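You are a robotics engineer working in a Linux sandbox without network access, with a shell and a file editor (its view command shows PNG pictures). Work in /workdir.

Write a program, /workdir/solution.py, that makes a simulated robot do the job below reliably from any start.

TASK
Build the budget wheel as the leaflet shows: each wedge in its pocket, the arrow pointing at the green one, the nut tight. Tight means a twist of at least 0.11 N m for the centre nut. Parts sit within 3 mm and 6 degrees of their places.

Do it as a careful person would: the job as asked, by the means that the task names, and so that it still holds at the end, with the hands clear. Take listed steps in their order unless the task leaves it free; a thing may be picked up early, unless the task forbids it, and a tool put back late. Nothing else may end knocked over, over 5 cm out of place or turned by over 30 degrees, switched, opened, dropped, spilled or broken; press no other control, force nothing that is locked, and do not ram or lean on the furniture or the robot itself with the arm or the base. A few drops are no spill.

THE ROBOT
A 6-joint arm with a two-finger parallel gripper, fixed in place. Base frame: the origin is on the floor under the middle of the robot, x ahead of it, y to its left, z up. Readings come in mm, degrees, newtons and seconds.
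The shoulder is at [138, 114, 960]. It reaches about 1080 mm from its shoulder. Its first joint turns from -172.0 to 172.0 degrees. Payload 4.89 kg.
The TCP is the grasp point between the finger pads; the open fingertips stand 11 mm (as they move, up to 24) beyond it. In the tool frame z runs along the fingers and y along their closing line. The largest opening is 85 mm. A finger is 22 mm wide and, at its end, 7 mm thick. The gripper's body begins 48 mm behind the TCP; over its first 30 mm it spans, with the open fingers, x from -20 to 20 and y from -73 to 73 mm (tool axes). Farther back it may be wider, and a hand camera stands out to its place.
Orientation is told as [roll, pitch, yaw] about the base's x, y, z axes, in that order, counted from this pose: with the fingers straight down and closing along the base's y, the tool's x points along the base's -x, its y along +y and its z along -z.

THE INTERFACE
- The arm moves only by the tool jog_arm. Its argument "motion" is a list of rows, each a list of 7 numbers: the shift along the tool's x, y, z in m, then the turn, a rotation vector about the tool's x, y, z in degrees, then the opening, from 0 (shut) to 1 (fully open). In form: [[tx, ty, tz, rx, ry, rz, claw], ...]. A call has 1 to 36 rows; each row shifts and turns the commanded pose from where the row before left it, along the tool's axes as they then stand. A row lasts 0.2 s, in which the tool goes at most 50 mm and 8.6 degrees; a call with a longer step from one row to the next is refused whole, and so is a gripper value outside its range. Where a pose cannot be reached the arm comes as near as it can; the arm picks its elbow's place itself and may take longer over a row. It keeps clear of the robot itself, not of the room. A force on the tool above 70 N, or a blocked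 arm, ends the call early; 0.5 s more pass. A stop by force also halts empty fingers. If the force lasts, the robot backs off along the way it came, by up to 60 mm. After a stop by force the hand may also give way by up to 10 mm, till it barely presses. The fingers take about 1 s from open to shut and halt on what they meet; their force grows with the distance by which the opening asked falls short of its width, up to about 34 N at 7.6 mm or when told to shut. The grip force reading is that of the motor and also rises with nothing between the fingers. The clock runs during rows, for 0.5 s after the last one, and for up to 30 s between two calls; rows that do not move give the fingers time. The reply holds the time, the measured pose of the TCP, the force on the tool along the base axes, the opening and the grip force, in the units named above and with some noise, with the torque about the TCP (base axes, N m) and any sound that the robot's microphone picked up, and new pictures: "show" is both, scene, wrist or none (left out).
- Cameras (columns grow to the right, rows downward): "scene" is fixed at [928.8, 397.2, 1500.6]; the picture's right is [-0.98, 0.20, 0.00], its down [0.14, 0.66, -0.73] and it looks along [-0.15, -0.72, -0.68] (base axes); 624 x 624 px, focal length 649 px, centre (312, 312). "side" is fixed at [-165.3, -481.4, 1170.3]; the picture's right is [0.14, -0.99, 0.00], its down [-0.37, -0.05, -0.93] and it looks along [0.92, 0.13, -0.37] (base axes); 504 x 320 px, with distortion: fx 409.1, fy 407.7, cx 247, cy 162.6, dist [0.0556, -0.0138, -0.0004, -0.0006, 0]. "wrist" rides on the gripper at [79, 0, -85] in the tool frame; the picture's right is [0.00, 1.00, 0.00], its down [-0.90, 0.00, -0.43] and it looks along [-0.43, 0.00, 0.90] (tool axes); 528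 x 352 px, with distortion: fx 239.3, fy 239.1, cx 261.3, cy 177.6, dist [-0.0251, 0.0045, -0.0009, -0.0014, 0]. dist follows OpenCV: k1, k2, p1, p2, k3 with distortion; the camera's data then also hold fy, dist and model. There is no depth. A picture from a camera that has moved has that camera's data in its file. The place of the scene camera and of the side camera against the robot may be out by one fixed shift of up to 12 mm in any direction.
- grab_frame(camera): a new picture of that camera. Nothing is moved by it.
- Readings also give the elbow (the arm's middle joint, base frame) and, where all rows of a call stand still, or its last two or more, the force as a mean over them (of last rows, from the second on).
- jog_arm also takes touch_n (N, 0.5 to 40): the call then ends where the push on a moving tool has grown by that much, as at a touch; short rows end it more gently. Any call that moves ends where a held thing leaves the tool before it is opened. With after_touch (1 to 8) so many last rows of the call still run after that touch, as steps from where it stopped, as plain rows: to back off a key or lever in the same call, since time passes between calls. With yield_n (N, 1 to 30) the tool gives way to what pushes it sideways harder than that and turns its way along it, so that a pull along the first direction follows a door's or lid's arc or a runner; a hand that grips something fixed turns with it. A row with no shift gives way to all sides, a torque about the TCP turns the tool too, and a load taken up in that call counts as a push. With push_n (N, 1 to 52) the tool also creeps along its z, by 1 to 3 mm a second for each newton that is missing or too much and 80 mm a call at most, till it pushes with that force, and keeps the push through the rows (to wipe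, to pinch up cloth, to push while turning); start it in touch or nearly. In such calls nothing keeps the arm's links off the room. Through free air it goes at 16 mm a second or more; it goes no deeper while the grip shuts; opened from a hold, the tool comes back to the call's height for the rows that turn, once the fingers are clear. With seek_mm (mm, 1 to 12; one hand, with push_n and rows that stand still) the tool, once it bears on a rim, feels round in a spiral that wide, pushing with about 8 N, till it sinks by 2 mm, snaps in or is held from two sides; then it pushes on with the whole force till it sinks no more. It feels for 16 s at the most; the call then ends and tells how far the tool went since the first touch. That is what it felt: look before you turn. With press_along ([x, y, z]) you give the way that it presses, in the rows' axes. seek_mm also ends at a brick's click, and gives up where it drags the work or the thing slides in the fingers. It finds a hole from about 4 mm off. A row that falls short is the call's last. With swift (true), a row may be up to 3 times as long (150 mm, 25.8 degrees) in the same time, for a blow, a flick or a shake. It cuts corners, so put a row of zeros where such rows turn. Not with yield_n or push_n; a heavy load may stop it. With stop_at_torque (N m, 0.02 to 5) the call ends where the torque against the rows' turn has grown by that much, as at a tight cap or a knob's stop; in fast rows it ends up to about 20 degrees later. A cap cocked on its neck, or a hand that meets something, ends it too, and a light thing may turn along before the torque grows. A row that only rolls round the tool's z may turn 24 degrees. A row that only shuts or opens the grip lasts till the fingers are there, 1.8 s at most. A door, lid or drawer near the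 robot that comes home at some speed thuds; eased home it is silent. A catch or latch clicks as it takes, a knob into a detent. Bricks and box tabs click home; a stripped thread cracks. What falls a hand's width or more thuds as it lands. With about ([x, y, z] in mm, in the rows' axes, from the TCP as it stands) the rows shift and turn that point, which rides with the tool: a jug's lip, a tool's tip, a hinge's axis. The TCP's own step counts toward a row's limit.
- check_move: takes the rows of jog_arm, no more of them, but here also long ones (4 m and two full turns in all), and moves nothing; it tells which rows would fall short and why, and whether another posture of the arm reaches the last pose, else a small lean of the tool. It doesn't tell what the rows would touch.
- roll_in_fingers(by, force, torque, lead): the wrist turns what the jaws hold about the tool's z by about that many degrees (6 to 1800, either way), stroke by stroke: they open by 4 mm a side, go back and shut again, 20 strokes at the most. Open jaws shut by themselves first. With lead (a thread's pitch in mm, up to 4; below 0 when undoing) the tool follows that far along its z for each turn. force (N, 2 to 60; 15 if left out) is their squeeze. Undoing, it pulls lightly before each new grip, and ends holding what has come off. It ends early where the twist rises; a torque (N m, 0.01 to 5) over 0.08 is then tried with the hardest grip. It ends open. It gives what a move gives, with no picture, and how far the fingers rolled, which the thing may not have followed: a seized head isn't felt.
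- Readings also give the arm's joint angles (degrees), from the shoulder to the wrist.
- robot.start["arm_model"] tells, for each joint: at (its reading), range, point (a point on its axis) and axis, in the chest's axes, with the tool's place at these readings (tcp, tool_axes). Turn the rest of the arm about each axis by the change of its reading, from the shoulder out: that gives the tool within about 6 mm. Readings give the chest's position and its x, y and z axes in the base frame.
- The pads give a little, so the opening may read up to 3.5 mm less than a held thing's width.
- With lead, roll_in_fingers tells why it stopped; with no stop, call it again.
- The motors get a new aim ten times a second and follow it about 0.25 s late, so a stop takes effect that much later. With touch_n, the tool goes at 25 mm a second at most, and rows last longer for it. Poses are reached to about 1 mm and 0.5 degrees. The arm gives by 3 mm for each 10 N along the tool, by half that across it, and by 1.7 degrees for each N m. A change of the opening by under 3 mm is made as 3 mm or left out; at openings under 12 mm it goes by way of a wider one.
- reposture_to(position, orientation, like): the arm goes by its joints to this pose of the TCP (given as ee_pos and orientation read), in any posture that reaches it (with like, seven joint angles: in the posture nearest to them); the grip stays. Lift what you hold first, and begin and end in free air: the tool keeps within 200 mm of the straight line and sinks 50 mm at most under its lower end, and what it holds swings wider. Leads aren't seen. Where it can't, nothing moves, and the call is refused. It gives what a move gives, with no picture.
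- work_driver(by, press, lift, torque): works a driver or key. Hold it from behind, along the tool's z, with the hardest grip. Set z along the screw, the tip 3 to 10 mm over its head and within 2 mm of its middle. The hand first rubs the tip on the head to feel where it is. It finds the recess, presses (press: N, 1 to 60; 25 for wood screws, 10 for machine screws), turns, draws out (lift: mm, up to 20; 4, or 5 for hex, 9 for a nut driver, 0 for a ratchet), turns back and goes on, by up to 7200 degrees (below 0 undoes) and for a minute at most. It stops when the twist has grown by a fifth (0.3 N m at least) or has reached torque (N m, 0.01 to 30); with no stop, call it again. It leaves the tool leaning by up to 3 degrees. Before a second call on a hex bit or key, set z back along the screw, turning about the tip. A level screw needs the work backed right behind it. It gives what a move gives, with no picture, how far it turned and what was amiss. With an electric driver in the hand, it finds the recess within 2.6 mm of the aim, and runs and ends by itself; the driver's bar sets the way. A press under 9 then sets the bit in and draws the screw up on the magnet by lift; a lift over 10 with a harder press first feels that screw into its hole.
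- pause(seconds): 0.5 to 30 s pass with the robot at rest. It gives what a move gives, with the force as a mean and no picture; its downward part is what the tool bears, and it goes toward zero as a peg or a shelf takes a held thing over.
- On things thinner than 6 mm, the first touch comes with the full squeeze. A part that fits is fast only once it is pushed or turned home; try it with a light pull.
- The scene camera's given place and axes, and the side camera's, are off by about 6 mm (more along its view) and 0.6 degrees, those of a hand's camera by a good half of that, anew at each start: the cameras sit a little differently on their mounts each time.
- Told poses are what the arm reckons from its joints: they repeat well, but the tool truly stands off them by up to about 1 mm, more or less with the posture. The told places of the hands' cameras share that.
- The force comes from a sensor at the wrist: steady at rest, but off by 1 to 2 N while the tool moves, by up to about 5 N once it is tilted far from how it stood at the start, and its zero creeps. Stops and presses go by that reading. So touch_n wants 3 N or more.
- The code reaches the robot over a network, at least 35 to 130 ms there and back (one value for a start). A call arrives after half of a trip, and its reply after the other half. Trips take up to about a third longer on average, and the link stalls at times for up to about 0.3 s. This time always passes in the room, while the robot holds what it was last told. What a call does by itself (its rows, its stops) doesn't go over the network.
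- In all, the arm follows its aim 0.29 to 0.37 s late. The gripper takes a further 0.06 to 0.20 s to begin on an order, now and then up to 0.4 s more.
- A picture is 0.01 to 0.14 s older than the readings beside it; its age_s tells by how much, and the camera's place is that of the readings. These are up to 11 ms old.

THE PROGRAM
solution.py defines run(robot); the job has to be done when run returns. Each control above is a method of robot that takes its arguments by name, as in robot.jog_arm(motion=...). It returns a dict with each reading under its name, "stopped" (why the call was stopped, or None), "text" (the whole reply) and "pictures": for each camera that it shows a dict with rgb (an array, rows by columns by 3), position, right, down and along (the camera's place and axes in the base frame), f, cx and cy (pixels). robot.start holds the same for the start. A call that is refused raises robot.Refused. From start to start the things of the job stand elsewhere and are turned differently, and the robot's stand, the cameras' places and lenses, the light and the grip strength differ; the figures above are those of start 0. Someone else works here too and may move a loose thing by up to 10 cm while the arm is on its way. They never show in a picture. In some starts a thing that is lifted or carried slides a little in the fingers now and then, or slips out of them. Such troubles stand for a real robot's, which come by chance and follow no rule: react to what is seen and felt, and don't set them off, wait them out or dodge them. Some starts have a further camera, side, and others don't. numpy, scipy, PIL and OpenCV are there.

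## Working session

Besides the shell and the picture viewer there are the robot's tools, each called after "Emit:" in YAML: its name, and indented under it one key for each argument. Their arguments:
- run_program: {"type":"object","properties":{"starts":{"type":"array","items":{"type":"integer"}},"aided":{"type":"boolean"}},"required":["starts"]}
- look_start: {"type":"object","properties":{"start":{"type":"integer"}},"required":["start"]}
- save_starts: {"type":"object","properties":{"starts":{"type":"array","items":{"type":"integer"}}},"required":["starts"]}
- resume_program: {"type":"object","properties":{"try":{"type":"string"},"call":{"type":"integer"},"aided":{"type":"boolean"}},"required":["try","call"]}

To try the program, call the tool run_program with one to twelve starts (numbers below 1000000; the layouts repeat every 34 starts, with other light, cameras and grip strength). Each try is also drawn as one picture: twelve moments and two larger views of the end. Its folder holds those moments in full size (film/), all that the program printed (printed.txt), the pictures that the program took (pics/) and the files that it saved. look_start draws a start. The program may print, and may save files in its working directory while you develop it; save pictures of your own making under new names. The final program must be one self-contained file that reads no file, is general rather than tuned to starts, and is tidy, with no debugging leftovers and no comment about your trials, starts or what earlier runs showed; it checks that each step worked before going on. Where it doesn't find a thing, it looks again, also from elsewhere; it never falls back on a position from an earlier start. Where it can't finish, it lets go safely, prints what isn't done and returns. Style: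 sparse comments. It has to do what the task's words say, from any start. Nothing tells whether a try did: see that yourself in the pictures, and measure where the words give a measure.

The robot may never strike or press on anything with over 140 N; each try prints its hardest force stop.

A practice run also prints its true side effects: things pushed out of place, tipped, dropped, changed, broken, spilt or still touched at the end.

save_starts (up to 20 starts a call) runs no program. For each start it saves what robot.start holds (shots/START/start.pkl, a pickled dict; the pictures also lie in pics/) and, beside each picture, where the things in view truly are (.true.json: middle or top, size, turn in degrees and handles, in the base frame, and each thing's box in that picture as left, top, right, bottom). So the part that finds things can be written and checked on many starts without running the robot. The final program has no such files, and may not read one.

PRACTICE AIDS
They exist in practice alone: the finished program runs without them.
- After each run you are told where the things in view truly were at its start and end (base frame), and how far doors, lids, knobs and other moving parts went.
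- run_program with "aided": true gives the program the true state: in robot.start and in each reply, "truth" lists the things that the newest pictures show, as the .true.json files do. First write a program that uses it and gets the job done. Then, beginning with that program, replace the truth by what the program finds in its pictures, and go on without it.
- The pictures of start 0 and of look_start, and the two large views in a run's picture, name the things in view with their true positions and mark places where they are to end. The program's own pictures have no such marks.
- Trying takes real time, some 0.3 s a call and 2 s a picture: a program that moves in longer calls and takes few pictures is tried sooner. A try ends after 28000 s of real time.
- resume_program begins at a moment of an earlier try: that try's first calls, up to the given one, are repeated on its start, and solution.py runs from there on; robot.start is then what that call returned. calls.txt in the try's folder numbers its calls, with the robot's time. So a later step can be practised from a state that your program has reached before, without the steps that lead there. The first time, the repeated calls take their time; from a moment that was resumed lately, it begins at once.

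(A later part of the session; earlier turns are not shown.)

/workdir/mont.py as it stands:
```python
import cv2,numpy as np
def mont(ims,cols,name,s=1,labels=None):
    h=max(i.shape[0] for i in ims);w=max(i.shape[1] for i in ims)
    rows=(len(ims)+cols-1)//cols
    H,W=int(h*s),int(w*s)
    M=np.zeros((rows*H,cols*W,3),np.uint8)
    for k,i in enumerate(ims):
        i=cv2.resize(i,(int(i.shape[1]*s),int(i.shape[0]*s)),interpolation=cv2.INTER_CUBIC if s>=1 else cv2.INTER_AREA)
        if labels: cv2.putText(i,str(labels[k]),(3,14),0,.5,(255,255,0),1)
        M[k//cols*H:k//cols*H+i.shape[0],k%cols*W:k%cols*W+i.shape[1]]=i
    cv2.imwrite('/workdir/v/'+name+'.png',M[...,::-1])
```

View /workdir/v/a.png

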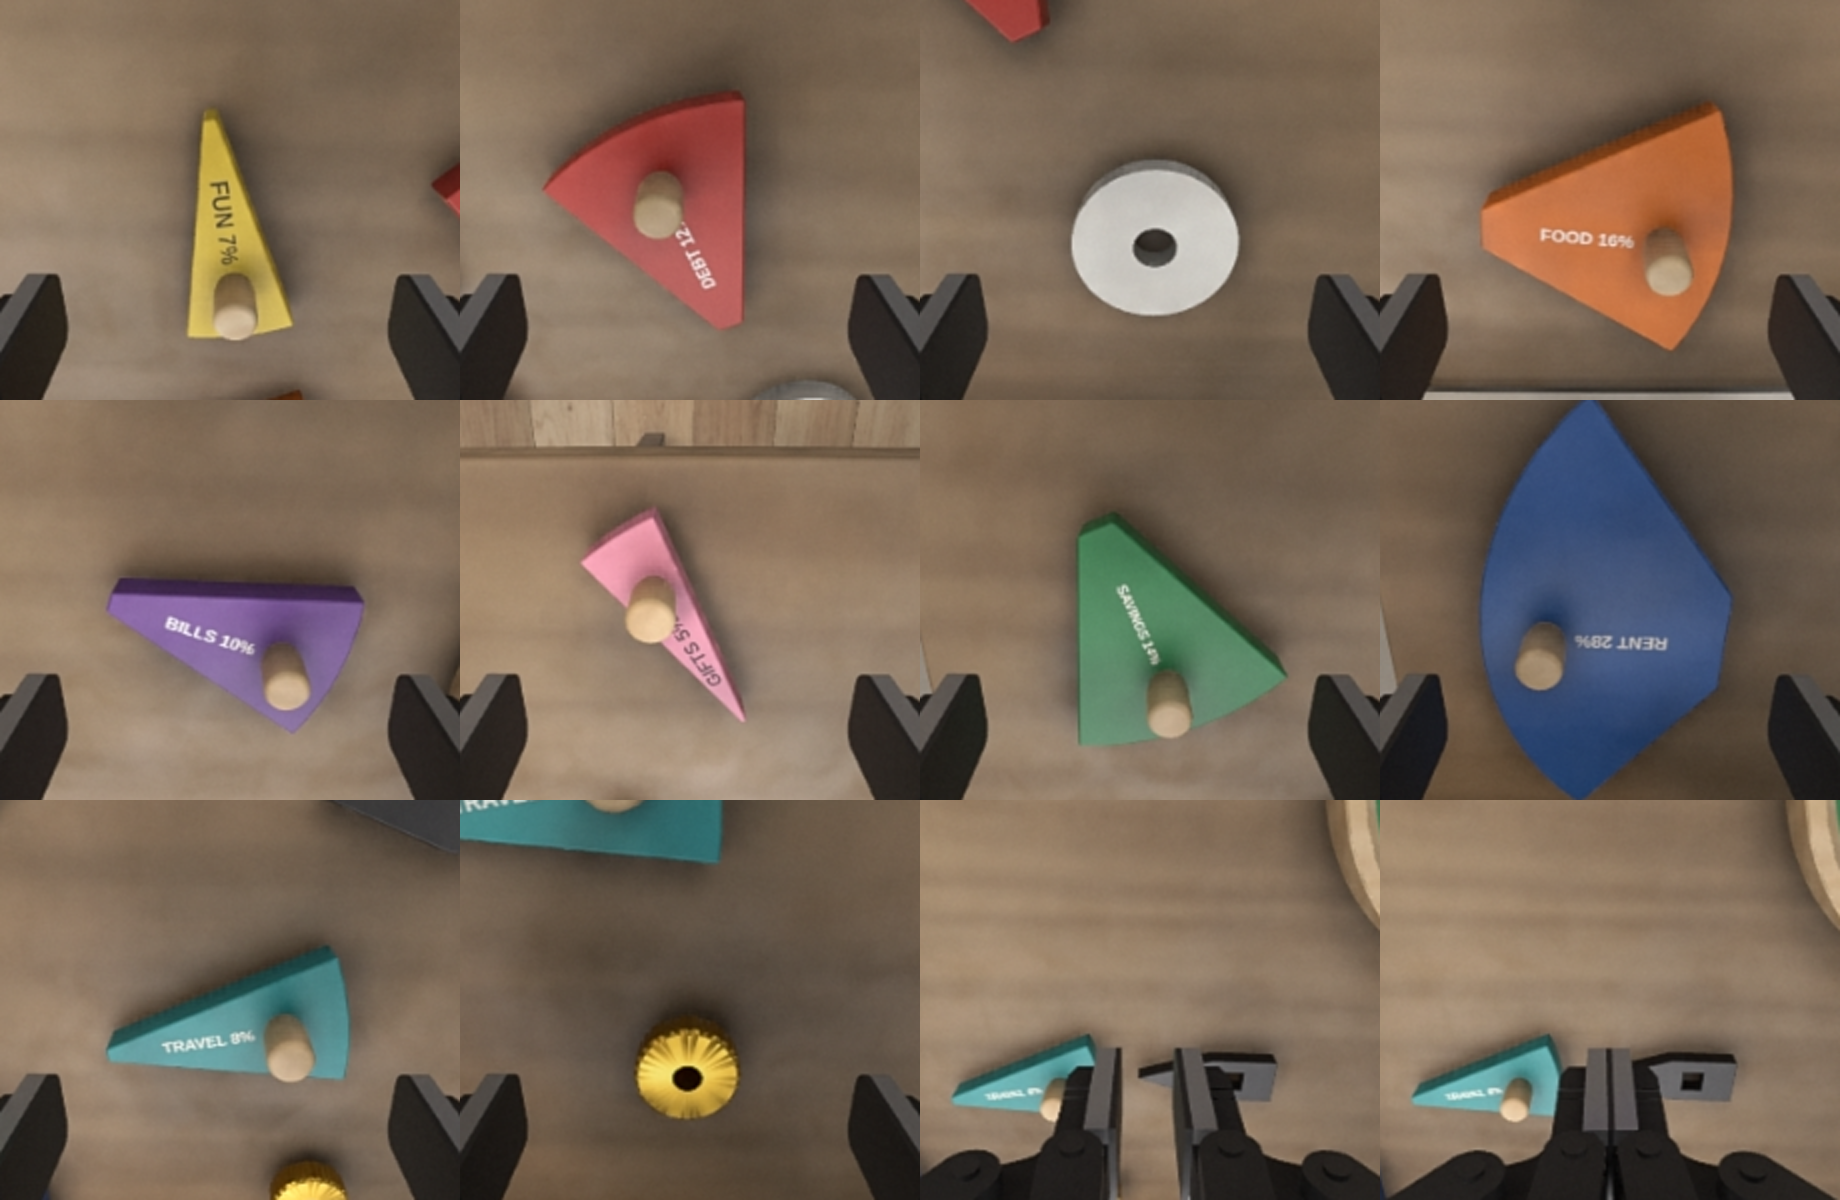

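View /workdir/v/b.png

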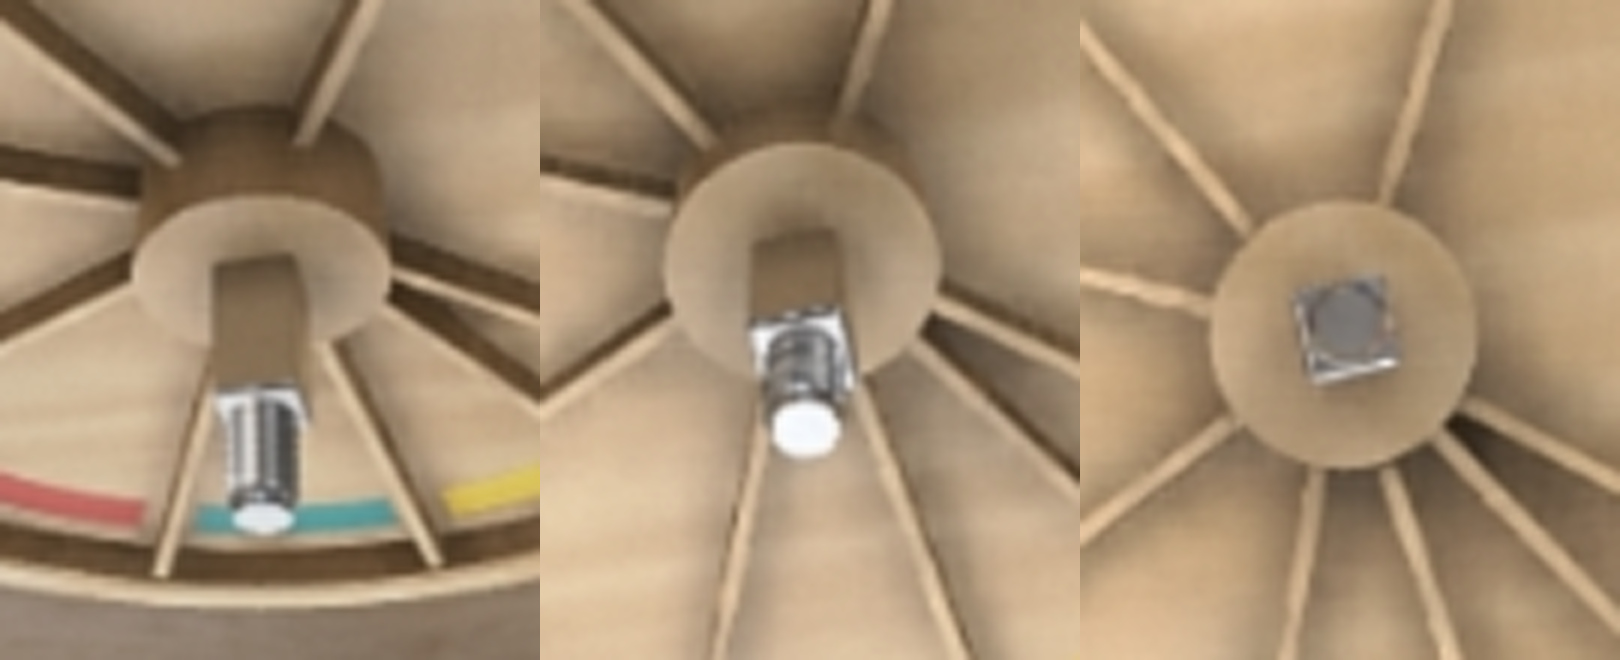

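View /workdir/runs/003_start0/film.png

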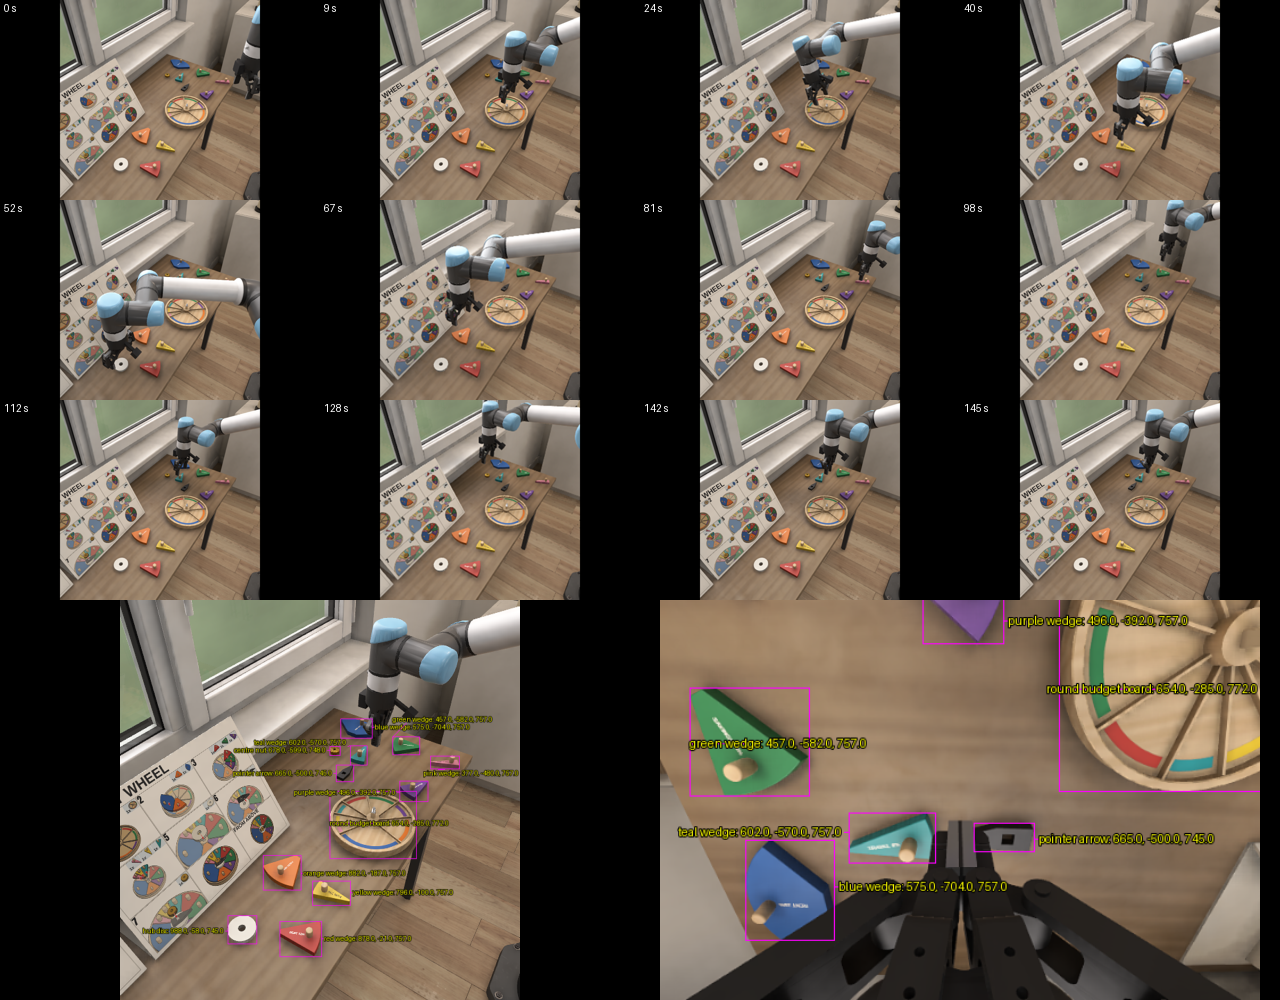

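```bash
cd /workdir; cat > geo.py <<'EOF'
import numpy as np,cv2,pickle
from scipy.spatial.transform import Rotation as Rot
from scipy.optimize import least_squares
from mont import mont
class View:
    def __init__(s,rep,cam='wrist'):
        p=rep['pictures'][cam]; s.rgb=p['rgb']; s.im=cv2.GaussianBlur(p['rgb'].astype(np.float32),(0,0),.5)
        s.R=Rot.from_matrix(np.c_[p['right'],p['down'],p['along']]).as_matrix(); s.p=np.array(p['position'])
        s.f=np.array([p['f'],p.get('fy',p['f'])]); s.c=np.array([p['cx'],p['cy']]); s.d=p.get('dist',np.zeros(5)); s.rep=rep
        m=np.zeros(s.rgb.shape[:2],np.uint8)
        cv2.fillPoly(m,[np.array([[0,290],[30,265],[95,262],[160,202],[186,202],[190,250],[165,315],[365,315],[338,250],[342,202],[368,202],[430,262],[500,265],[528,290],[528,352],[0,352]])],1)
        s.mask=m
    def cam(s,h): return s.R@Rot.from_rotvec(h[3:6],degrees=True).as_matrix(), s.p+s.R@h[:3]
    def proj(s,P,h):
        R,p=s.cam(h); q=(P-p)@R; x,y=q[:,0]/q[:,2],q[:,1]/q[:,2]
        k1,k2,p1,p2,k3=s.d; r=x*x+y*y; g=1+r*(k1+r*(k2+r*k3))
        uv=np.c_[x*g+2*p1*x*y+p2*(r+2*x*x),y*g+p1*(r+2*y*y)+2*p2*x*y]*s.f
        if len(h)>6: uv=uv*(1+h[6]/100)+h[7:9]
        return uv+s.c
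    def rect(s,h,c,z,half,res,yaw=0):
        a=np.arange(-half,half,res); X,Y=np.meshgrid(a,-a); P=np.c_[X.ravel(),Y.ravel(),0*X.ravel()]@Rz(yaw).T+[c[0],c[1],z]
        uv=s.proj(P,h).reshape(*X.shape,2).astype(np.float32)
        return cv2.remap(s.rgb,uv[...,0],uv[...,1],cv2.INTER_CUBIC)
    def search(s,P,T,h,w):
        u=s.proj(P,h); t=s.proj(P+T*.1,h)-u; t/=np.linalg.norm(t,axis=1)[:,None]+1e-12; n=np.c_[t[:,1],-t[:,0]]
        o=np.arange(-w-1,w+1.01,.25); q=(u[:,None]+n[:,None]*o[None,:,None]).astype(np.float32)
        c=cv2.remap(s.im,q[...,0],q[...,1],cv2.INTER_CUBIC)
        bad=cv2.remap(s.mask,q[...,0],q[...,1],cv2.INTER_NEAREST,borderValue=1).any(1)
        g=np.linalg.norm(c[:,4:]-c[:,:-4],axis=2); o=o[2:-2]
        k=g[:,2:-2].argmax(1)+2; i=np.arange(len(k)); a,b,cc=g[i,k-2],g[i,k],g[i,k+2]
        d=o[k]+.5*np.clip(.5*(a-cc)/(a-2*b+cc-1e-9),-1,1)
        ok=~bad&(b>5)&(b>=a)&(b>=cc)
        return u+n*d[:,None],n,ok
def Rz(a): return Rot.from_euler('z',a,degrees=True).as_matrix()
def arc(r,z,a0,a1,n,c=(0,0)):
    a=np.radians(a0+(a1-a0)*(np.arange(n)+.5)/n)
    return np.c_[c[0]+r*np.cos(a),c[1]+r*np.sin(a),z+0*a,-np.sin(a),np.cos(a),0*a]
def seg(a,b,n,m=.1):
    a=np.array(a,float);b=np.array(b,float);t=np.linspace(m,1-m,n)[:,None]
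    return np.c_[a+(b-a)*t,np.tile((b-a)/np.linalg.norm(b-a),(n,1))]
def place(E,x,y,z,yaw):
    R=Rz(yaw); return E[:,:3]@R.T+[x,y,z],E[:,3:]@R.T
def fit(views,model,par,free,ws,verbose=True):
    par=dict(par)
    H=lambda p:np.array([p['h%d'%i] for i in range(9)])
    for w in ws:
        obs=[]
        for v in views:
            P,T,*vis=model(par,v); u,n,ok=v.search(P,T,H(par),w)
            if vis: ok&=vis[0]
            obs.append((u,n,ok))
        def res(x,split=False):
            p={**par,**dict(zip(free,x))}
            r=[((v.proj(model(p,v)[0],H(p))-u)*n).sum(1)[ok] for v,(u,n,ok) in zip(views,obs)]
            return r if split else np.concatenate(r+[(x-x0)*.05])
        x0=np.array([par[k] for k in free],float)
        r=least_squares(res,x0,loss='cauchy',f_scale=max(.3,w/6),max_nfev=15); par.update(zip(free,r.x))
    sd=np.sqrt(np.diag(np.linalg.inv(r.jac.T@r.jac)))*.3
    if verbose: print(' '.join('%s=%.2f(%.2f)'%(k,par[k],s) for k,s in zip(free,sd)),'| med',[round(float(np.median(abs(x))),2) for x in res(r.x,True)])
    return par
def draw(v,P,h,s=3):
    im=cv2.resize(v.rgb,None,fx=s,fy=s,interpolation=cv2.INTER_CUBIC)
    for u in v.proj(P,h): cv2.circle(im,tuple(int(round(x)) for x in (u+.5)*s-.5),1,(0,255,255),-1)
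    return im
H=lambda p:np.array([p['h%d'%i] for i in range(9)])
SH=dict(green=14,red=12,teal=8,yellow=7,pink=5,blue=28,orange=16,purple=10)
ED=-25.2+3.6*np.r_[0,np.cumsum(list(SH.values()))]
EOF
cat > g1.py <<'EOF'
from geo import *
L=pickle.load(open('runs/003_start0/log.pkl','rb'))
V=[View(l) for t,l in L]
def arcs(p,v):
    E=[]
    for a,b in zip(ED,ED[1:]):
        a2,b2=a+p['m'],b-p['m']
        n=int((b-a)/3)
        E+=[arc(p['r1'],p['zf'],a2+1,b2-1,n),arc(p['r2'],p['zf'],a2+1,b2-1,n)]
        for t in np.radians([a2,b2]):
            d=np.array([np.cos(t),np.sin(t)])
            E.append(seg([*d*p['r1'],p['zf']],[*d*p['r2'],p['zf']],4,.25))
    return place(np.vstack(E),p['x'],p['y'],740,p['yaw'])
par=dict(x=654,y=-285,yaw=-123,zf=12,r1=80,r2=90,m=2.5,**{'h%d'%i:0 for i in range(9)})
mont([V[i].rect(H(par),(654,-285),752,115,.3,-123) for i in (7,8)],2,'a')
vs=V[0:10]
par=fit(vs,arcs,par,['x','y','yaw','h0','h1','h2'],[5,4])
par=fit(vs,arcs,par,['x','y','yaw','zf','r1','r2','m']+['h%d'%i for i in range(6)],[4,3,2,1.5])
pickle.dump(par,open('par.pkl','wb'))
par2=fit(vs,arcs,par,['x','y','yaw','zf','r1','r2','m']+['h%d'%i for i in range(9)],[2,1.5])
mont([draw(V[7],arcs(par,0)[0],H(par))],1,'b')
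EOF
python3 g1.py
```

```text
x=654.07(0.02) y=-285.28(0.02) yaw=-122.89(0.03) h0=-0.52(0.02) h1=3.58(0.02) h2=4.64(0.03) | med [1.71, 0.84, 0.73, 0.36, 0.37, 0.38, 0.47, 2.41, 2.17, 1.82]
x=654.06(0.02) y=-285.25(0.02) yaw=-121.45(0.02) zf=18.32(0.04) r1=81.21(0.03) r2=90.79(0.04) m=1.42(0.02) h0=-1.84(0.05) h1=5.47(0.05) h2=-3.44(0.08) h3=-0.28(0.01) h4=0.36(0.01) h5=-0.21(0.01) | med [0.12, 0.22, 0.16, 0.11, 0.16, 0.16, 0.11, 0.09, 0.17, 0.14]
x=654.06(0.02) y=-285.25(0.02) yaw=-121.45(0.02) zf=18.32(0.04) r1=81.22(0.03) r2=90.80(0.04) m=1.41(0.02) h0=-1.92(0.05) h1=5.36(0.06) h2=-3.21(0.11) h3=-0.23(0.04) h4=0.28(0.03) h5=-0.21(0.01) h6=-0.10(0.05) h7=-0.48(0.11) h8=-0.34(0.17) | med [0.1, 0.13, 0.15, 0.11, 0.17, 0.15, 0.12, 0.09, 0.14, 0.15]
```

View /workdir/v/b.png

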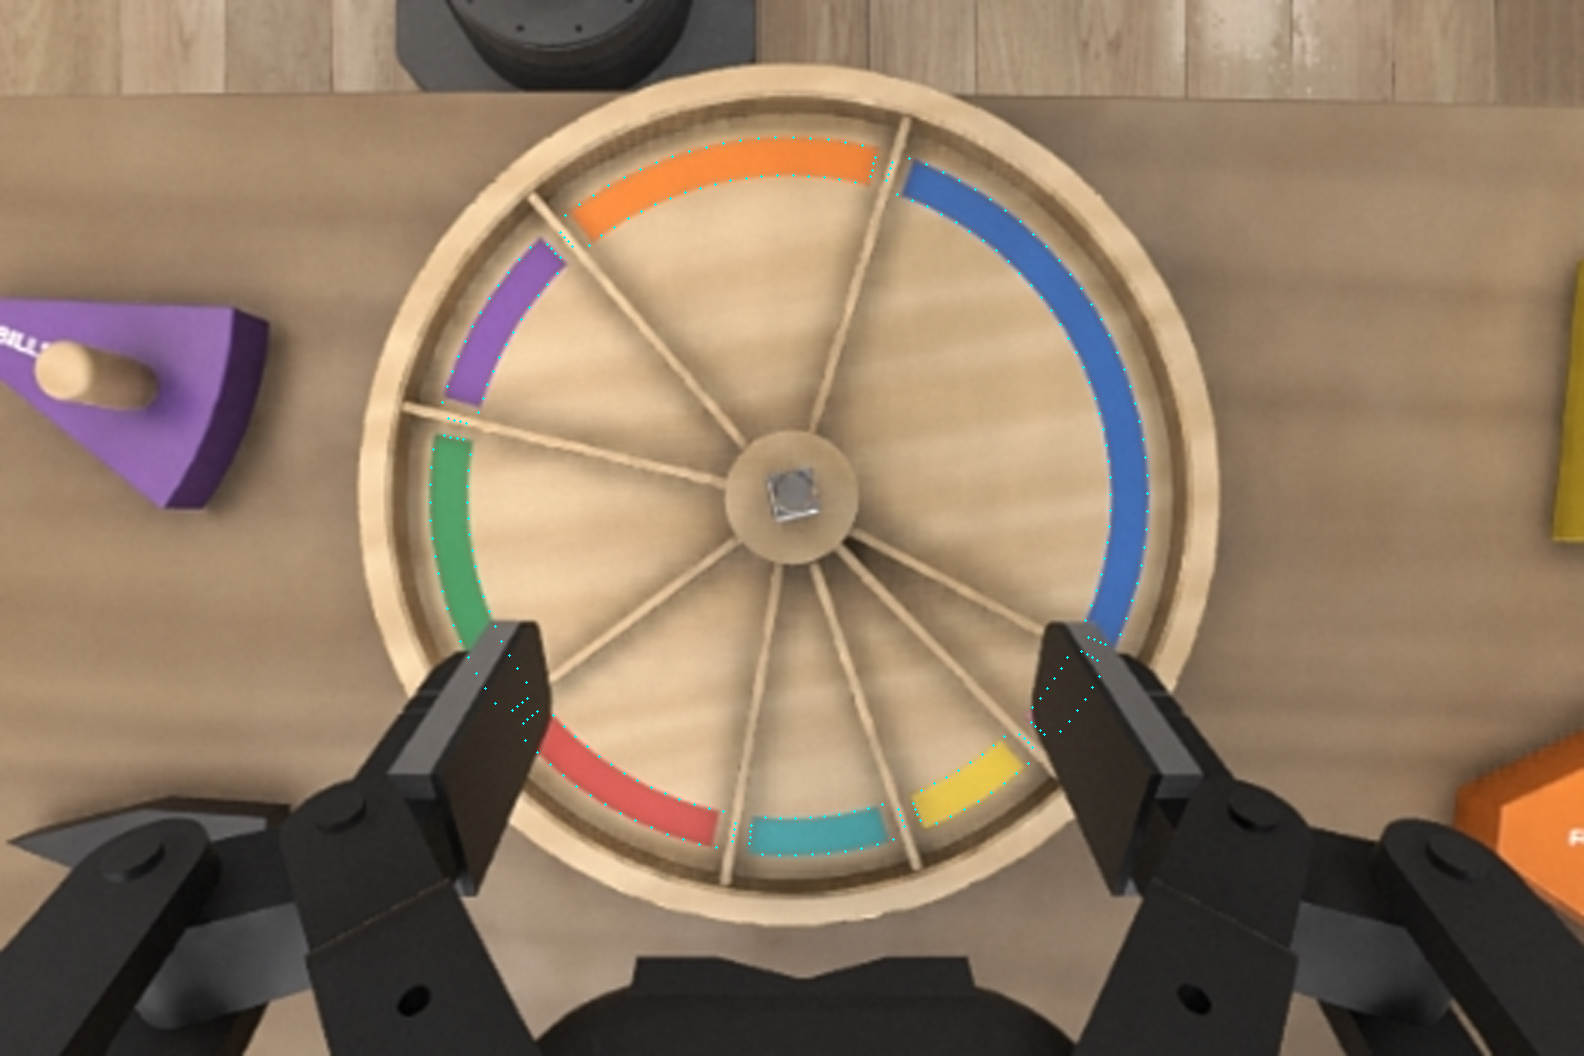

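```bash
cd /workdir; cat > g2.py <<'EOF'
exec(open('g1.py').read().split("par=dict")[0])
par=pickle.load(open('par.pkl','rb')); par.update(m=3,yaw=-123)
vs=V[2:10]
par=fit(vs,arcs,par,['x','y','yaw','zf','r1','r2','m']+['h%d'%i for i in range(6)],[2,1.5])
pickle.dump(par,open('par.pkl','wb'))
B=lambda E,p:place(np.vstack(E),p['x'],p['y'],740,p['yaw'])
def circ(p,v):return B([arc(p['r'],p['z'],0,360,80)],p)
ims=[]
for r,z in ((105,26),(105,28),(97,26),(97,28),(15,30),(15,32),(3.3,64)):
    par.update(r=r,z=z);q=fit(vs,circ,par,['r','z'],[2,1.5,1,1])
def div(p,v):
    E=[]
    for t in np.radians(ED[:-1]):
        d=np.array([np.cos(t),np.sin(t)]);n=np.array([-d[1],d[0]])
        for s in(-1,1):E.append(seg([*(d*25+s*n*p['w']/2),p['z']],[*(d*80+s*n*p['w']/2),p['z']],8))
    return B(E,p)
for z in (23,25):
    par.update(w=2,z=z);q=fit(vs,div,par,['w','z','yaw'],[1.5,1,1,1])
def sq(p,v):
    w=p['w']/2;c=[(w,w),(-w,w),(-w,-w),(w,-w)]
    return B([seg([*c[i-1],p['z']],[*c[i],p['z']],5) for i in range(4)],p)
for z in (46,48,50):
    par.update(w=10,z=z);q=fit(vs,sq,par,['w','z','yaw'],[1.5,1,1,1])
h=H(par)
mont([V[7].rect(h,(654.06,-285.25),766,115,.25,-123),V[19].rect(h,(988,-58),750,40,.087)],2,'a')
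T={t['name']:t for t in L[0][1]['truth']}
T['pointer arrow'].update(centre=[665,-500],yaw=-137)
ims=[]
for i in (11,15,23,27,31,35,39,43,47,50,51,52):
    t=T[L[i][0]]; z=752 if 'wedge' in t['name'] else t['foot_top_z'][1]
    im=V[i].rect(h,t['centre'],z,60,.25,t['yaw'])
    for g in range(0,480,40): im[g,::4]=im[::4,g]=(0,255,255) if g!=240 else (255,0,255)
    ims.append(im)
mont(ims,4,'b')
EOF
python3 g2.py
```

```text
x=654.07(0.02) y=-285.25(0.02) yaw=-122.94(0.05) zf=18.22(0.04) r1=81.07(0.05) r2=90.64(0.06) m=3.04(0.01) h0=-2.18(0.08) h1=5.24(0.07) h2=-2.99(0.13) h3=-0.33(0.01) h4=0.46(0.02) h5=-0.31(0.04) | med [0.08, 0.11, 0.12, 0.15, 0.1, 0.09, 0.1, 0.14]
r=104.84(0.03) z=25.10(0.06) | med [0.13, 0.18, 0.14, 0.15, 0.14, 0.13, 0.1, 0.36]
r=104.84(0.03) z=25.10(0.06) | med [0.13, 0.16, 0.14, 0.16, 0.14, 0.13, 0.11, 0.36]
r=96.97(0.02) z=24.90(0.05) | med [0.19, 0.18, 0.19, 0.2, 0.14, 0.16, 0.18, 0.16]
r=96.97(0.02) z=24.90(0.05) | med [0.19, 0.17, 0.19, 0.2, 0.12, 0.15, 0.18, 0.16]
r=15.52(0.01) z=31.92(0.04) | med [0.13, 0.08, 0.11, 0.17, 0.17, 0.13, 0.12, 0.09]
r=15.52(0.01) z=31.92(0.04) | med [0.13, 0.09, 0.11, 0.17, 0.17, 0.13, 0.12, 0.08]
r=3.05(0.01) z=63.76(0.03) | med [0.11, 0.12, 0.24, 0.7, 0.13, 0.43, 0.52, 0.09]
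w=2.09(0.02) z=23.57(0.04) yaw=-122.94(0.01) | med [0.1, 0.08, 0.14, 0.12, 0.16, 0.11, 0.13, 0.11]
w=2.09(0.02) z=23.57(0.04) yaw=-122.94(0.01) | med [0.1, 0.08, 0.14, 0.11, 0.17, 0.1, 0.13, 0.11]
w=9.88(0.11) z=47.18(0.21) yaw=-121.59(0.99) | med [0.69, 0.97, 0.43, 0.52, 0.3, 0.36, 0.24, 0.38]
w=9.00(0.08) z=50.70(0.11) yaw=-123.70(0.95) | med [0.43, 0.38, 0.38, 0.46, 0.26, 0.63, 0.72, 0.23]
w=9.04(0.08) z=50.80(0.10) yaw=-123.11(0.86) | med [0.51, 0.26, 0.23, 0.44, 0.31, 0.5, 0.62, 0.25]
```

View /workdir/v/b.png

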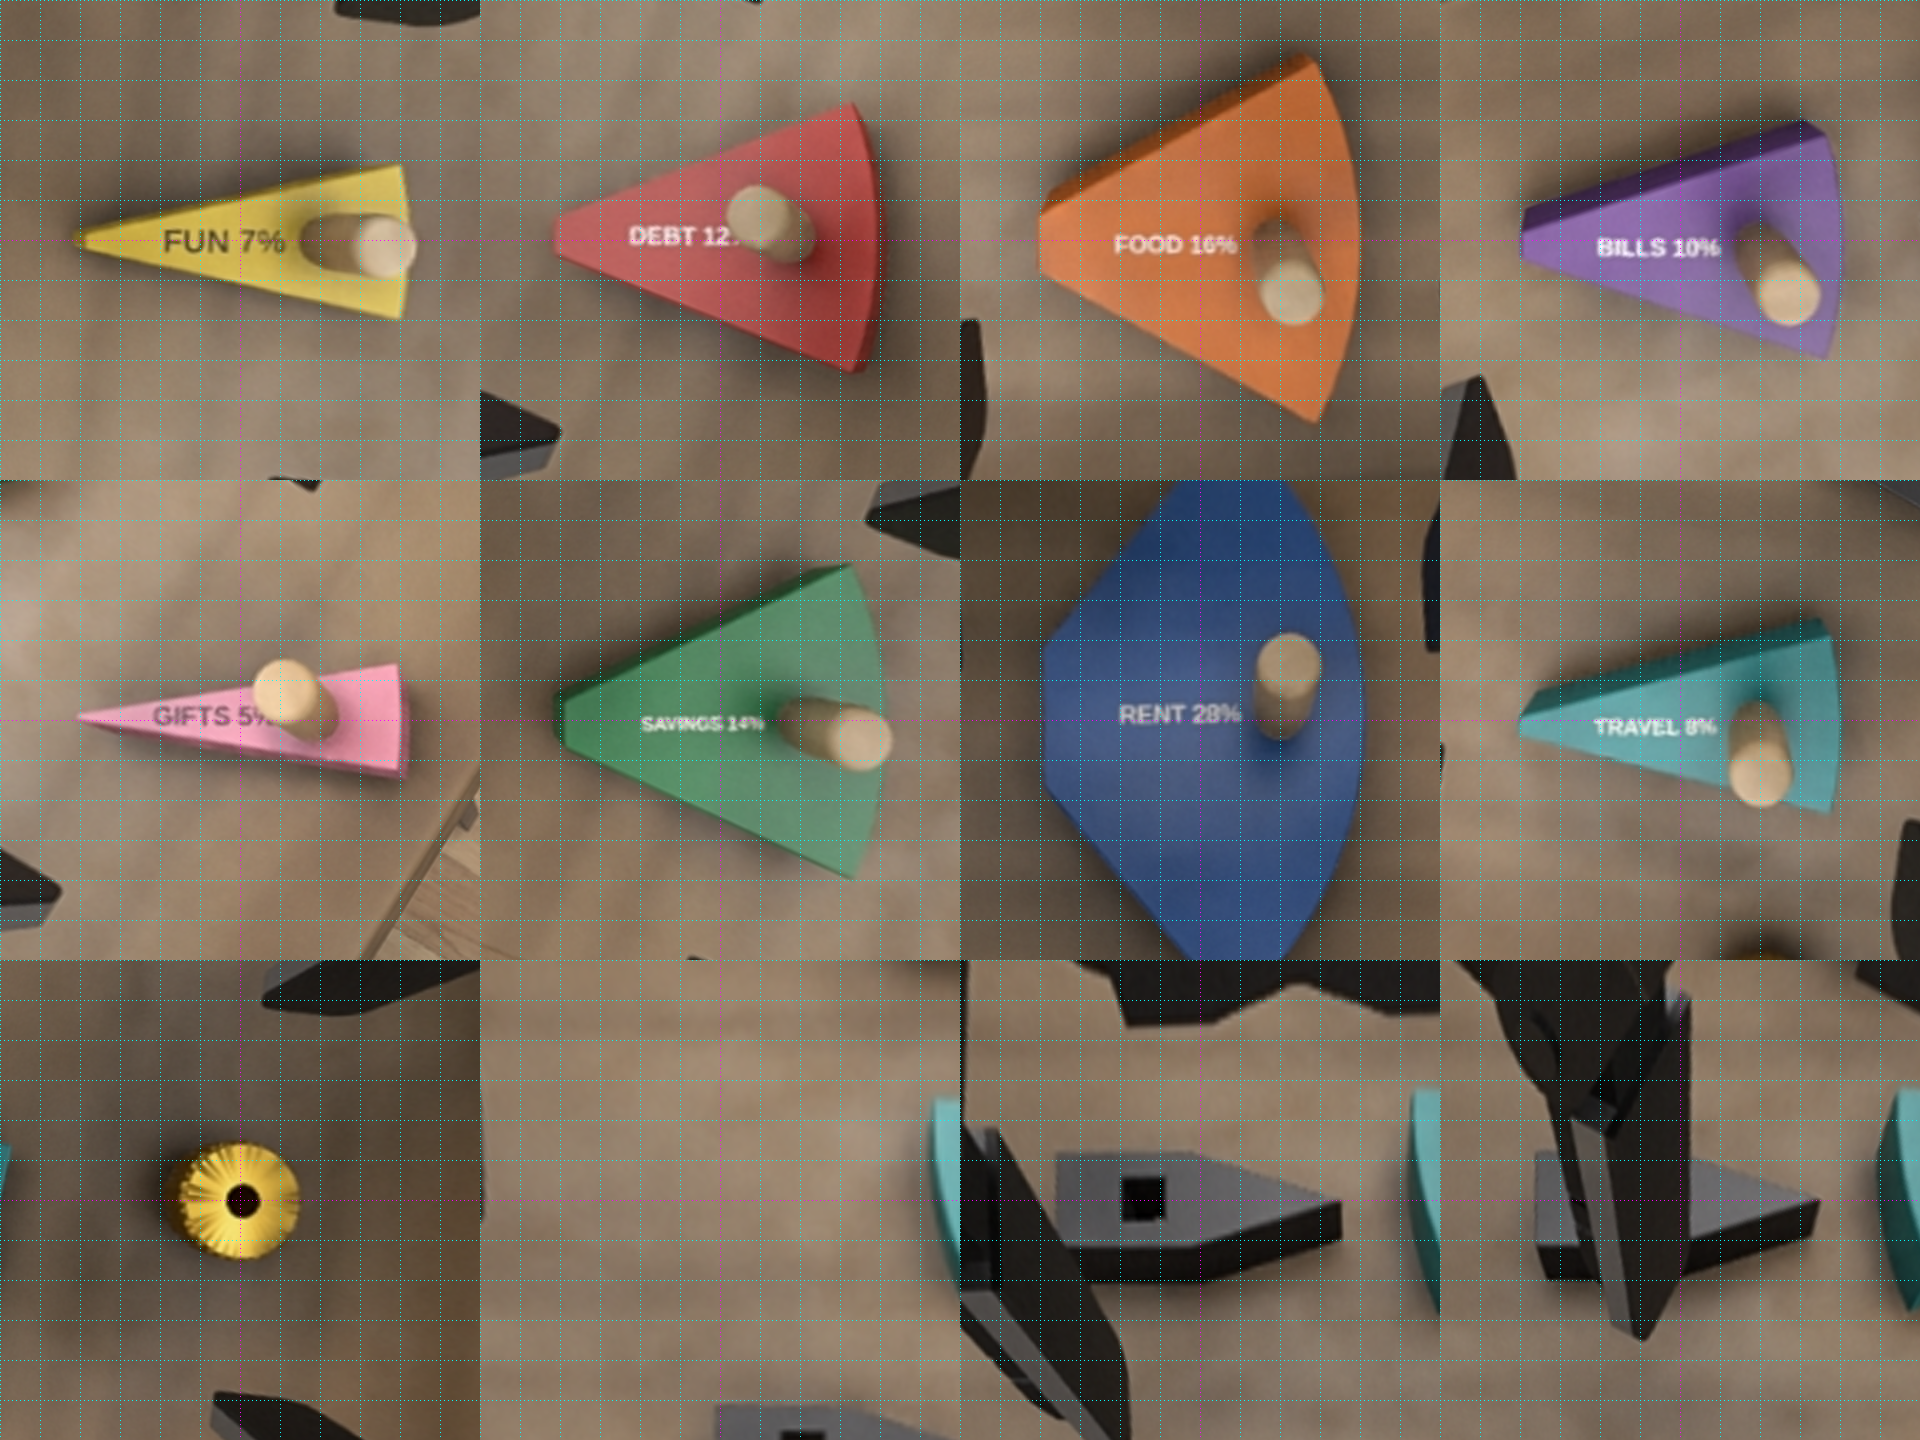

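```bash
cd /workdir; cat > g3.py <<'EOF'
exec(open('g1.py').read().split("par=dict")[0])
par=pickle.load(open('par.pkl','rb'))
T={t['name']:t for t in L[0][1]['truth']}
T['pointer arrow'].update(centre=[665,-500],yaw=-137)
B=lambda E,p:place(np.vstack(E),p['x'],p['y'],740,p['yaw'])
for i in (10,14,22,26,30,34,38,42):
    t=T[L[i][0]];ha=SH[t['name'].split()[0]]*1.8
    def wedge(p,v):
        a=np.radians(ha);g=p['g'];R=p['R'];z=p['z']
        ao=a-np.arcsin(g/R);yi=p['xi']*np.tan(a)-g/np.cos(a)
        E=[arc(R,z,-np.degrees(ao)+1,np.degrees(ao)-1,20),seg([p['xi'],-yi,z],[p['xi'],yi,z],4,.3),arc(p['kr'],p['kz'],0,360,16,(p['kx'],0))]
        for s in(-1,1):E.append(seg([p['xi'],s*yi,z],[R*np.cos(ao),s*R*np.sin(ao),z],20))
        return B(E,p)
    a=np.radians(t['yaw'])
    par.update(x=t['centre'][0]-56*np.cos(a),y=t['centre'][1]-56*np.sin(a),yaw=t['yaw'],g=1.5,R=96,xi=16,z=12,kr=6.5,kz=34,kx=76)
    print(t['name'],round(par['x'],1),round(par['y'],1),t['yaw'])
    fit(V[i:i+4],wedge,par,['x','y','yaw','g','xi','z','kr','kz','kx'],[2.5,1.5,1,1])
def disc(p,v): return B([arc(p['r'],p['z'],0,360,40),arc(p['ri'],p['z'],0,360,20)],p)
par.update(x=988,y=-58,r=28,ri=7.5,z=10);fit(V[18:22],disc,par,['x','y','r','ri','z'],[2,1.5,1])
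par.update(x=678,y=-599,r=15,ri=4.2,z=16);fit(V[46:50],disc,par,['x','y','r','ri','z'],[2,1.5,1])
def arrow(p,v):
    w=p['w'];z=p['z'];c=[(p['t'],-w),(p['s'],-w),(p['tip'],0),(p['s'],w),(p['t'],w)];k=p['k'];d=[(k,k),(-k,k),(-k,-k),(k,-k)]
    return B([seg([*c[i-1],z],[*c[i],z],8,.2) for i in range(5)]+[seg([*d[i-1],z],[*d[i],z],4,.25) for i in range(4)],p)
a=np.radians(-137);par.update(x=665-14*np.cos(a),y=-500-14*np.sin(a),yaw=-137,w=12,t=-22,s=12,tip=50,k=5.5,z=10)
fit([V[i] for i in(42,43,44,45,46,47,48,49,51,53)],arrow,par,['x','y','yaw','w','t','s','tip','k','z'],[2,1.5,1])
import json
for t,l in L[:4]:
  for x in l['truth']:
    if x['name'] not in T or 'leaf' in x['name']: print(x)
mont([L[i][1]['pictures']['scene']['rgb'][40:440,230:560] for i in (3,4,5)],3,'a',1.9)
EOF
python3 g3.py
```

```text
yellow wedge 751.3 -66.3 -37.0
x=751.98(0.08) y=-67.19(0.08) yaw=-37.13(0.07) g=1.74(0.03) xi=15.92(0.11) z=13.00(0.11) kr=6.47(0.05) kz=32.08(0.26) kx=75.31(0.22) | med [0.1, 0.23, 0.15, 0.1]
red wedge 930.6 -40.2 160.0
x=931.08(0.05) y=-41.54(0.08) yaw=159.60(0.07) g=1.91(0.03) xi=16.36(0.11) z=13.21(0.11) kr=6.64(0.04) kz=32.47(0.16) kx=74.78(0.09) | med [0.12, 0.23, 0.17, 0.11]
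orange wedge 839.1 -223.0 40.0
x=838.91(0.09) y=-223.54(0.07) yaw=40.11(0.07) g=1.68(0.05) xi=16.16(0.16) z=13.00(0.13) kr=6.60(0.05) kz=32.57(0.17) kx=74.64(0.09) | med [0.08, 0.13, 0.34, 0.18]
purple wedge 445.2 -415.7 25.0
x=444.83(0.09) y=-416.31(0.08) yaw=24.82(0.07) g=2.18(0.04) xi=17.45(0.13) z=13.71(0.15) kr=6.64(0.05) kz=33.13(0.16) kx=75.33(0.09) | med [0.1, 0.15, 0.17, 0.15]
pink wedge 431.6 -492.6 167.0
x=431.26(0.03) y=-493.08(0.08) yaw=166.91(0.07) g=1.78(0.03) xi=16.06(0.11) z=13.15(0.11) kr=6.70(0.04) kz=32.51(0.17) kx=74.71(0.09) | med [0.13, 0.15, 0.11, 0.16]
green wedge 405.5 -560.1 -23.0
x=405.13(0.12) y=-561.09(0.10) yaw=-22.44(0.07) g=2.12(0.05) xi=16.57(0.13) z=13.35(0.16) kr=6.54(0.05) kz=33.49(0.22) kx=74.52(0.19) | med [0.18, 0.28, 0.24, 0.19]
blue wedge 616.0 -665.8 -137.0
x=615.31(0.06) y=-666.01(0.10) yaw=-136.52(0.05) g=2.24(0.09) xi=17.13(0.11) z=14.11(0.12) kr=6.70(0.04) kz=33.04(0.14) kx=75.15(0.08) | med [0.19, 0.24, 0.24, 0.18]
teal wedge 569.1 -615.3 54.0
x=569.41(0.10) y=-616.06(0.06) yaw=54.30(0.08) g=1.98(0.04) xi=16.83(0.11) z=13.21(0.12) kr=6.64(0.04) kz=32.44(0.15) kx=75.02(0.07) | med [0.13, 0.22, 0.15, 0.17]
x=988.53(0.08) y=-58.67(0.07) r=28.11(0.04) ri=7.37(0.04) z=10.03(0.18) | med [0.11, 0.2, 0.16, 0.11]
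x=678.31(0.05) y=-599.40(0.05) r=14.13(0.03) ri=4.18(0.03) z=15.97(0.10) | med [0.17, 0.18, 0.17, 0.15]
x=676.45(0.44) y=-490.88(0.17) yaw=-137.05(0.13) w=11.90(0.07) t=-22.00(0.20) s=11.83(0.55) tip=49.77(0.58) k=5.50(0.05) z=9.23(0.38) | med [nan, nan, nan, nan, nan, nan, nan, nan, 0.06, 0.06]
{'name': 'wheel leaflet', 'centre': [1070.0, -243.0, 873.0], 'size': [420.0, 193.0, 265.0], 'yaw': -135.0, 'tilt': 0, 'foot_top_z': [740.0, 1005.0]}
{'name': 'wheel leaflet', 'centre': [1070.0, -243.0, 873.0], 'size': [420.0, 193.0, 265.0], 'yaw': -135.0, 'tilt': 0, 'foot_top_z': [740.0, 1005.0]}
{'name': 'wheel leaflet', 'centre': [1070.0, -243.0, 873.0], 'size': [420.0, 193.0, 265.0], 'yaw': -135.0, 'tilt': 0, 'foot_top_z': [740.0, 1005.0]}/workdir/g3.py:10: RuntimeWarning: invalid value encountered in arcsin
  ao=a-np.arcsin(g/R);yi=p['xi']*np.tan(a)-g/np.cos(a)
numpy/_core/fromnumeric.py:3860: RuntimeWarning: Mean of empty slice.
  return _methods._mean(a, axis=axis, dtype=dtype,
numpy/_core/_methods.py:144: RuntimeWarning: invalid value encountered in scalar divide
  ret = ret.dtype.type(ret / rcount)
```

View /workdir/v/a.png

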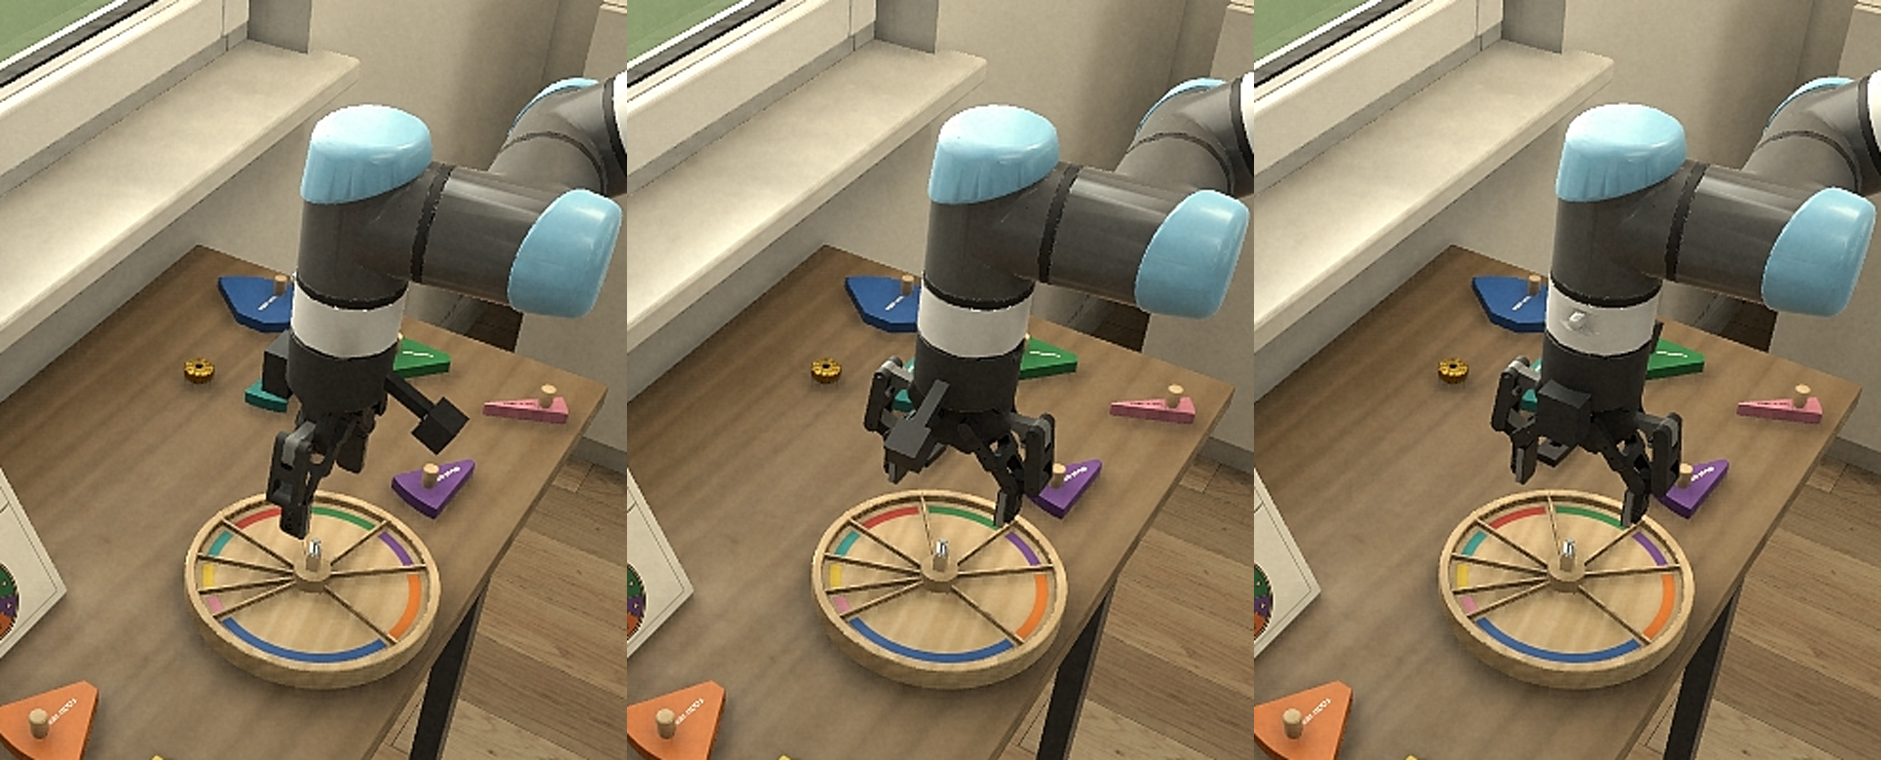

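```bash
cd /workdir; cat > explore2.py <<'EOF'
import numpy as np, pickle
from scipy.spatial.transform import Rotation as Rot
np.set_printoptions(precision=2,suppress=True)
R0=np.diag([-1.,1,-1])
def RR(o): return Rot.from_euler('xyz',o,degrees=True).as_matrix()@R0
out=open('out.txt','w')
class A:
    def __init__(s,robot):
        s.r=robot; s.last=robot.start; s.claw=1.; s.log=[]
        s.p,s.o=np.array(s.last['ee_pos'],float),np.array(s.last['orientation'],float)
    def go(s,p,o,show=None,tag='',step=40,rest=2,**kw):
        p0,o0=s.p,s.o; p=np.array(p,float); o=np.array(o,float)
        n=int(max(np.linalg.norm(p-p0)/step,np.linalg.norm(o-o0)/8))+1
        rows=[];pa,Ra=p0,RR(o0)
        for i in range(1,n+1):
            pb=p0+(p-p0)*i/n;Rb=RR(o0+(o-o0)*i/n)
            rows.append([*(Ra.T@(pb-pa)/1000),*Rot.from_matrix(Ra.T@Rb).as_rotvec(degrees=True),s.claw]);pa,Ra=pb,Rb
        rows+=[[0]*6+[s.claw]]*rest
        rows=[[float(x) for x in r] for r in rows]
        s.last=s.r.jog_arm(motion=rows,**({'show':show} if show else {}),**kw)
        s.p,s.o=p,o
        print(tag,p,'err',s.last['ee_pos']-p,s.last['orientation']-o,s.last['stopped'] or '',s.last['ft_force'] if p[2]<790 else '',s.last['time'],file=out,flush=True)
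        if show: s.log.append((tag,s.last))
def run(robot):
    a=A(robot)
    a.go([654,-285,900],[0,0,-45]);a.go([850,-100,900],[0,0,45]);a.go([450,-500,900],[0,0,-145]);a.go([654,-285,900],[0,0,-45])
    a.go([750,-420,850],[0,0,-45])
    for i in range(2):a.go(a.p,a.o)
    for d in [.2]*4+[-.2]*4: a.go(a.p+[d,0,0],a.o)
    for d in [.2]*4+[-.2]*4: a.go(a.p+[0,d,0],a.o+[0,0,d])
    for w in (85,70,56,40,30,24,14,0):
        a.claw=w/85;a.go(a.p,a.o,'wrist',w,rest=6)
    a.go([750,-420,772],[0,0,-45])
    a.go([750,-420,760],[0,0,-45],step=1,rest=0,touch_n=4)
    print(a.last['text'],list(a.last),file=out)
    a.go(a.p,a.o);a.go(a.p+[0,0,1],a.o);a.go(a.p+[0,0,1],a.o);a.go(a.p+[0,0,1],a.o);a.go(a.p+[0,0,5],a.o)
    a.go(a.p-[0,0,15],a.o,step=3,rest=0,touch_n=4)
    a.go(a.p,a.o);a.go(a.p+[0,0,10],a.o)
    a.go(a.p+[0,0,100],a.o)
    print(robot.check_move(motion=[[0,0,0,0,0,300,0]]),file=out)
    print({k:v for k,v in robot.grab_frame(camera='scene').items() if k!='pictures'},file=out,flush=True)
    pickle.dump(a.log,open('log.pkl','wb'))
EOF
cp explore2.py solution.py
```

```text
(no output)
```

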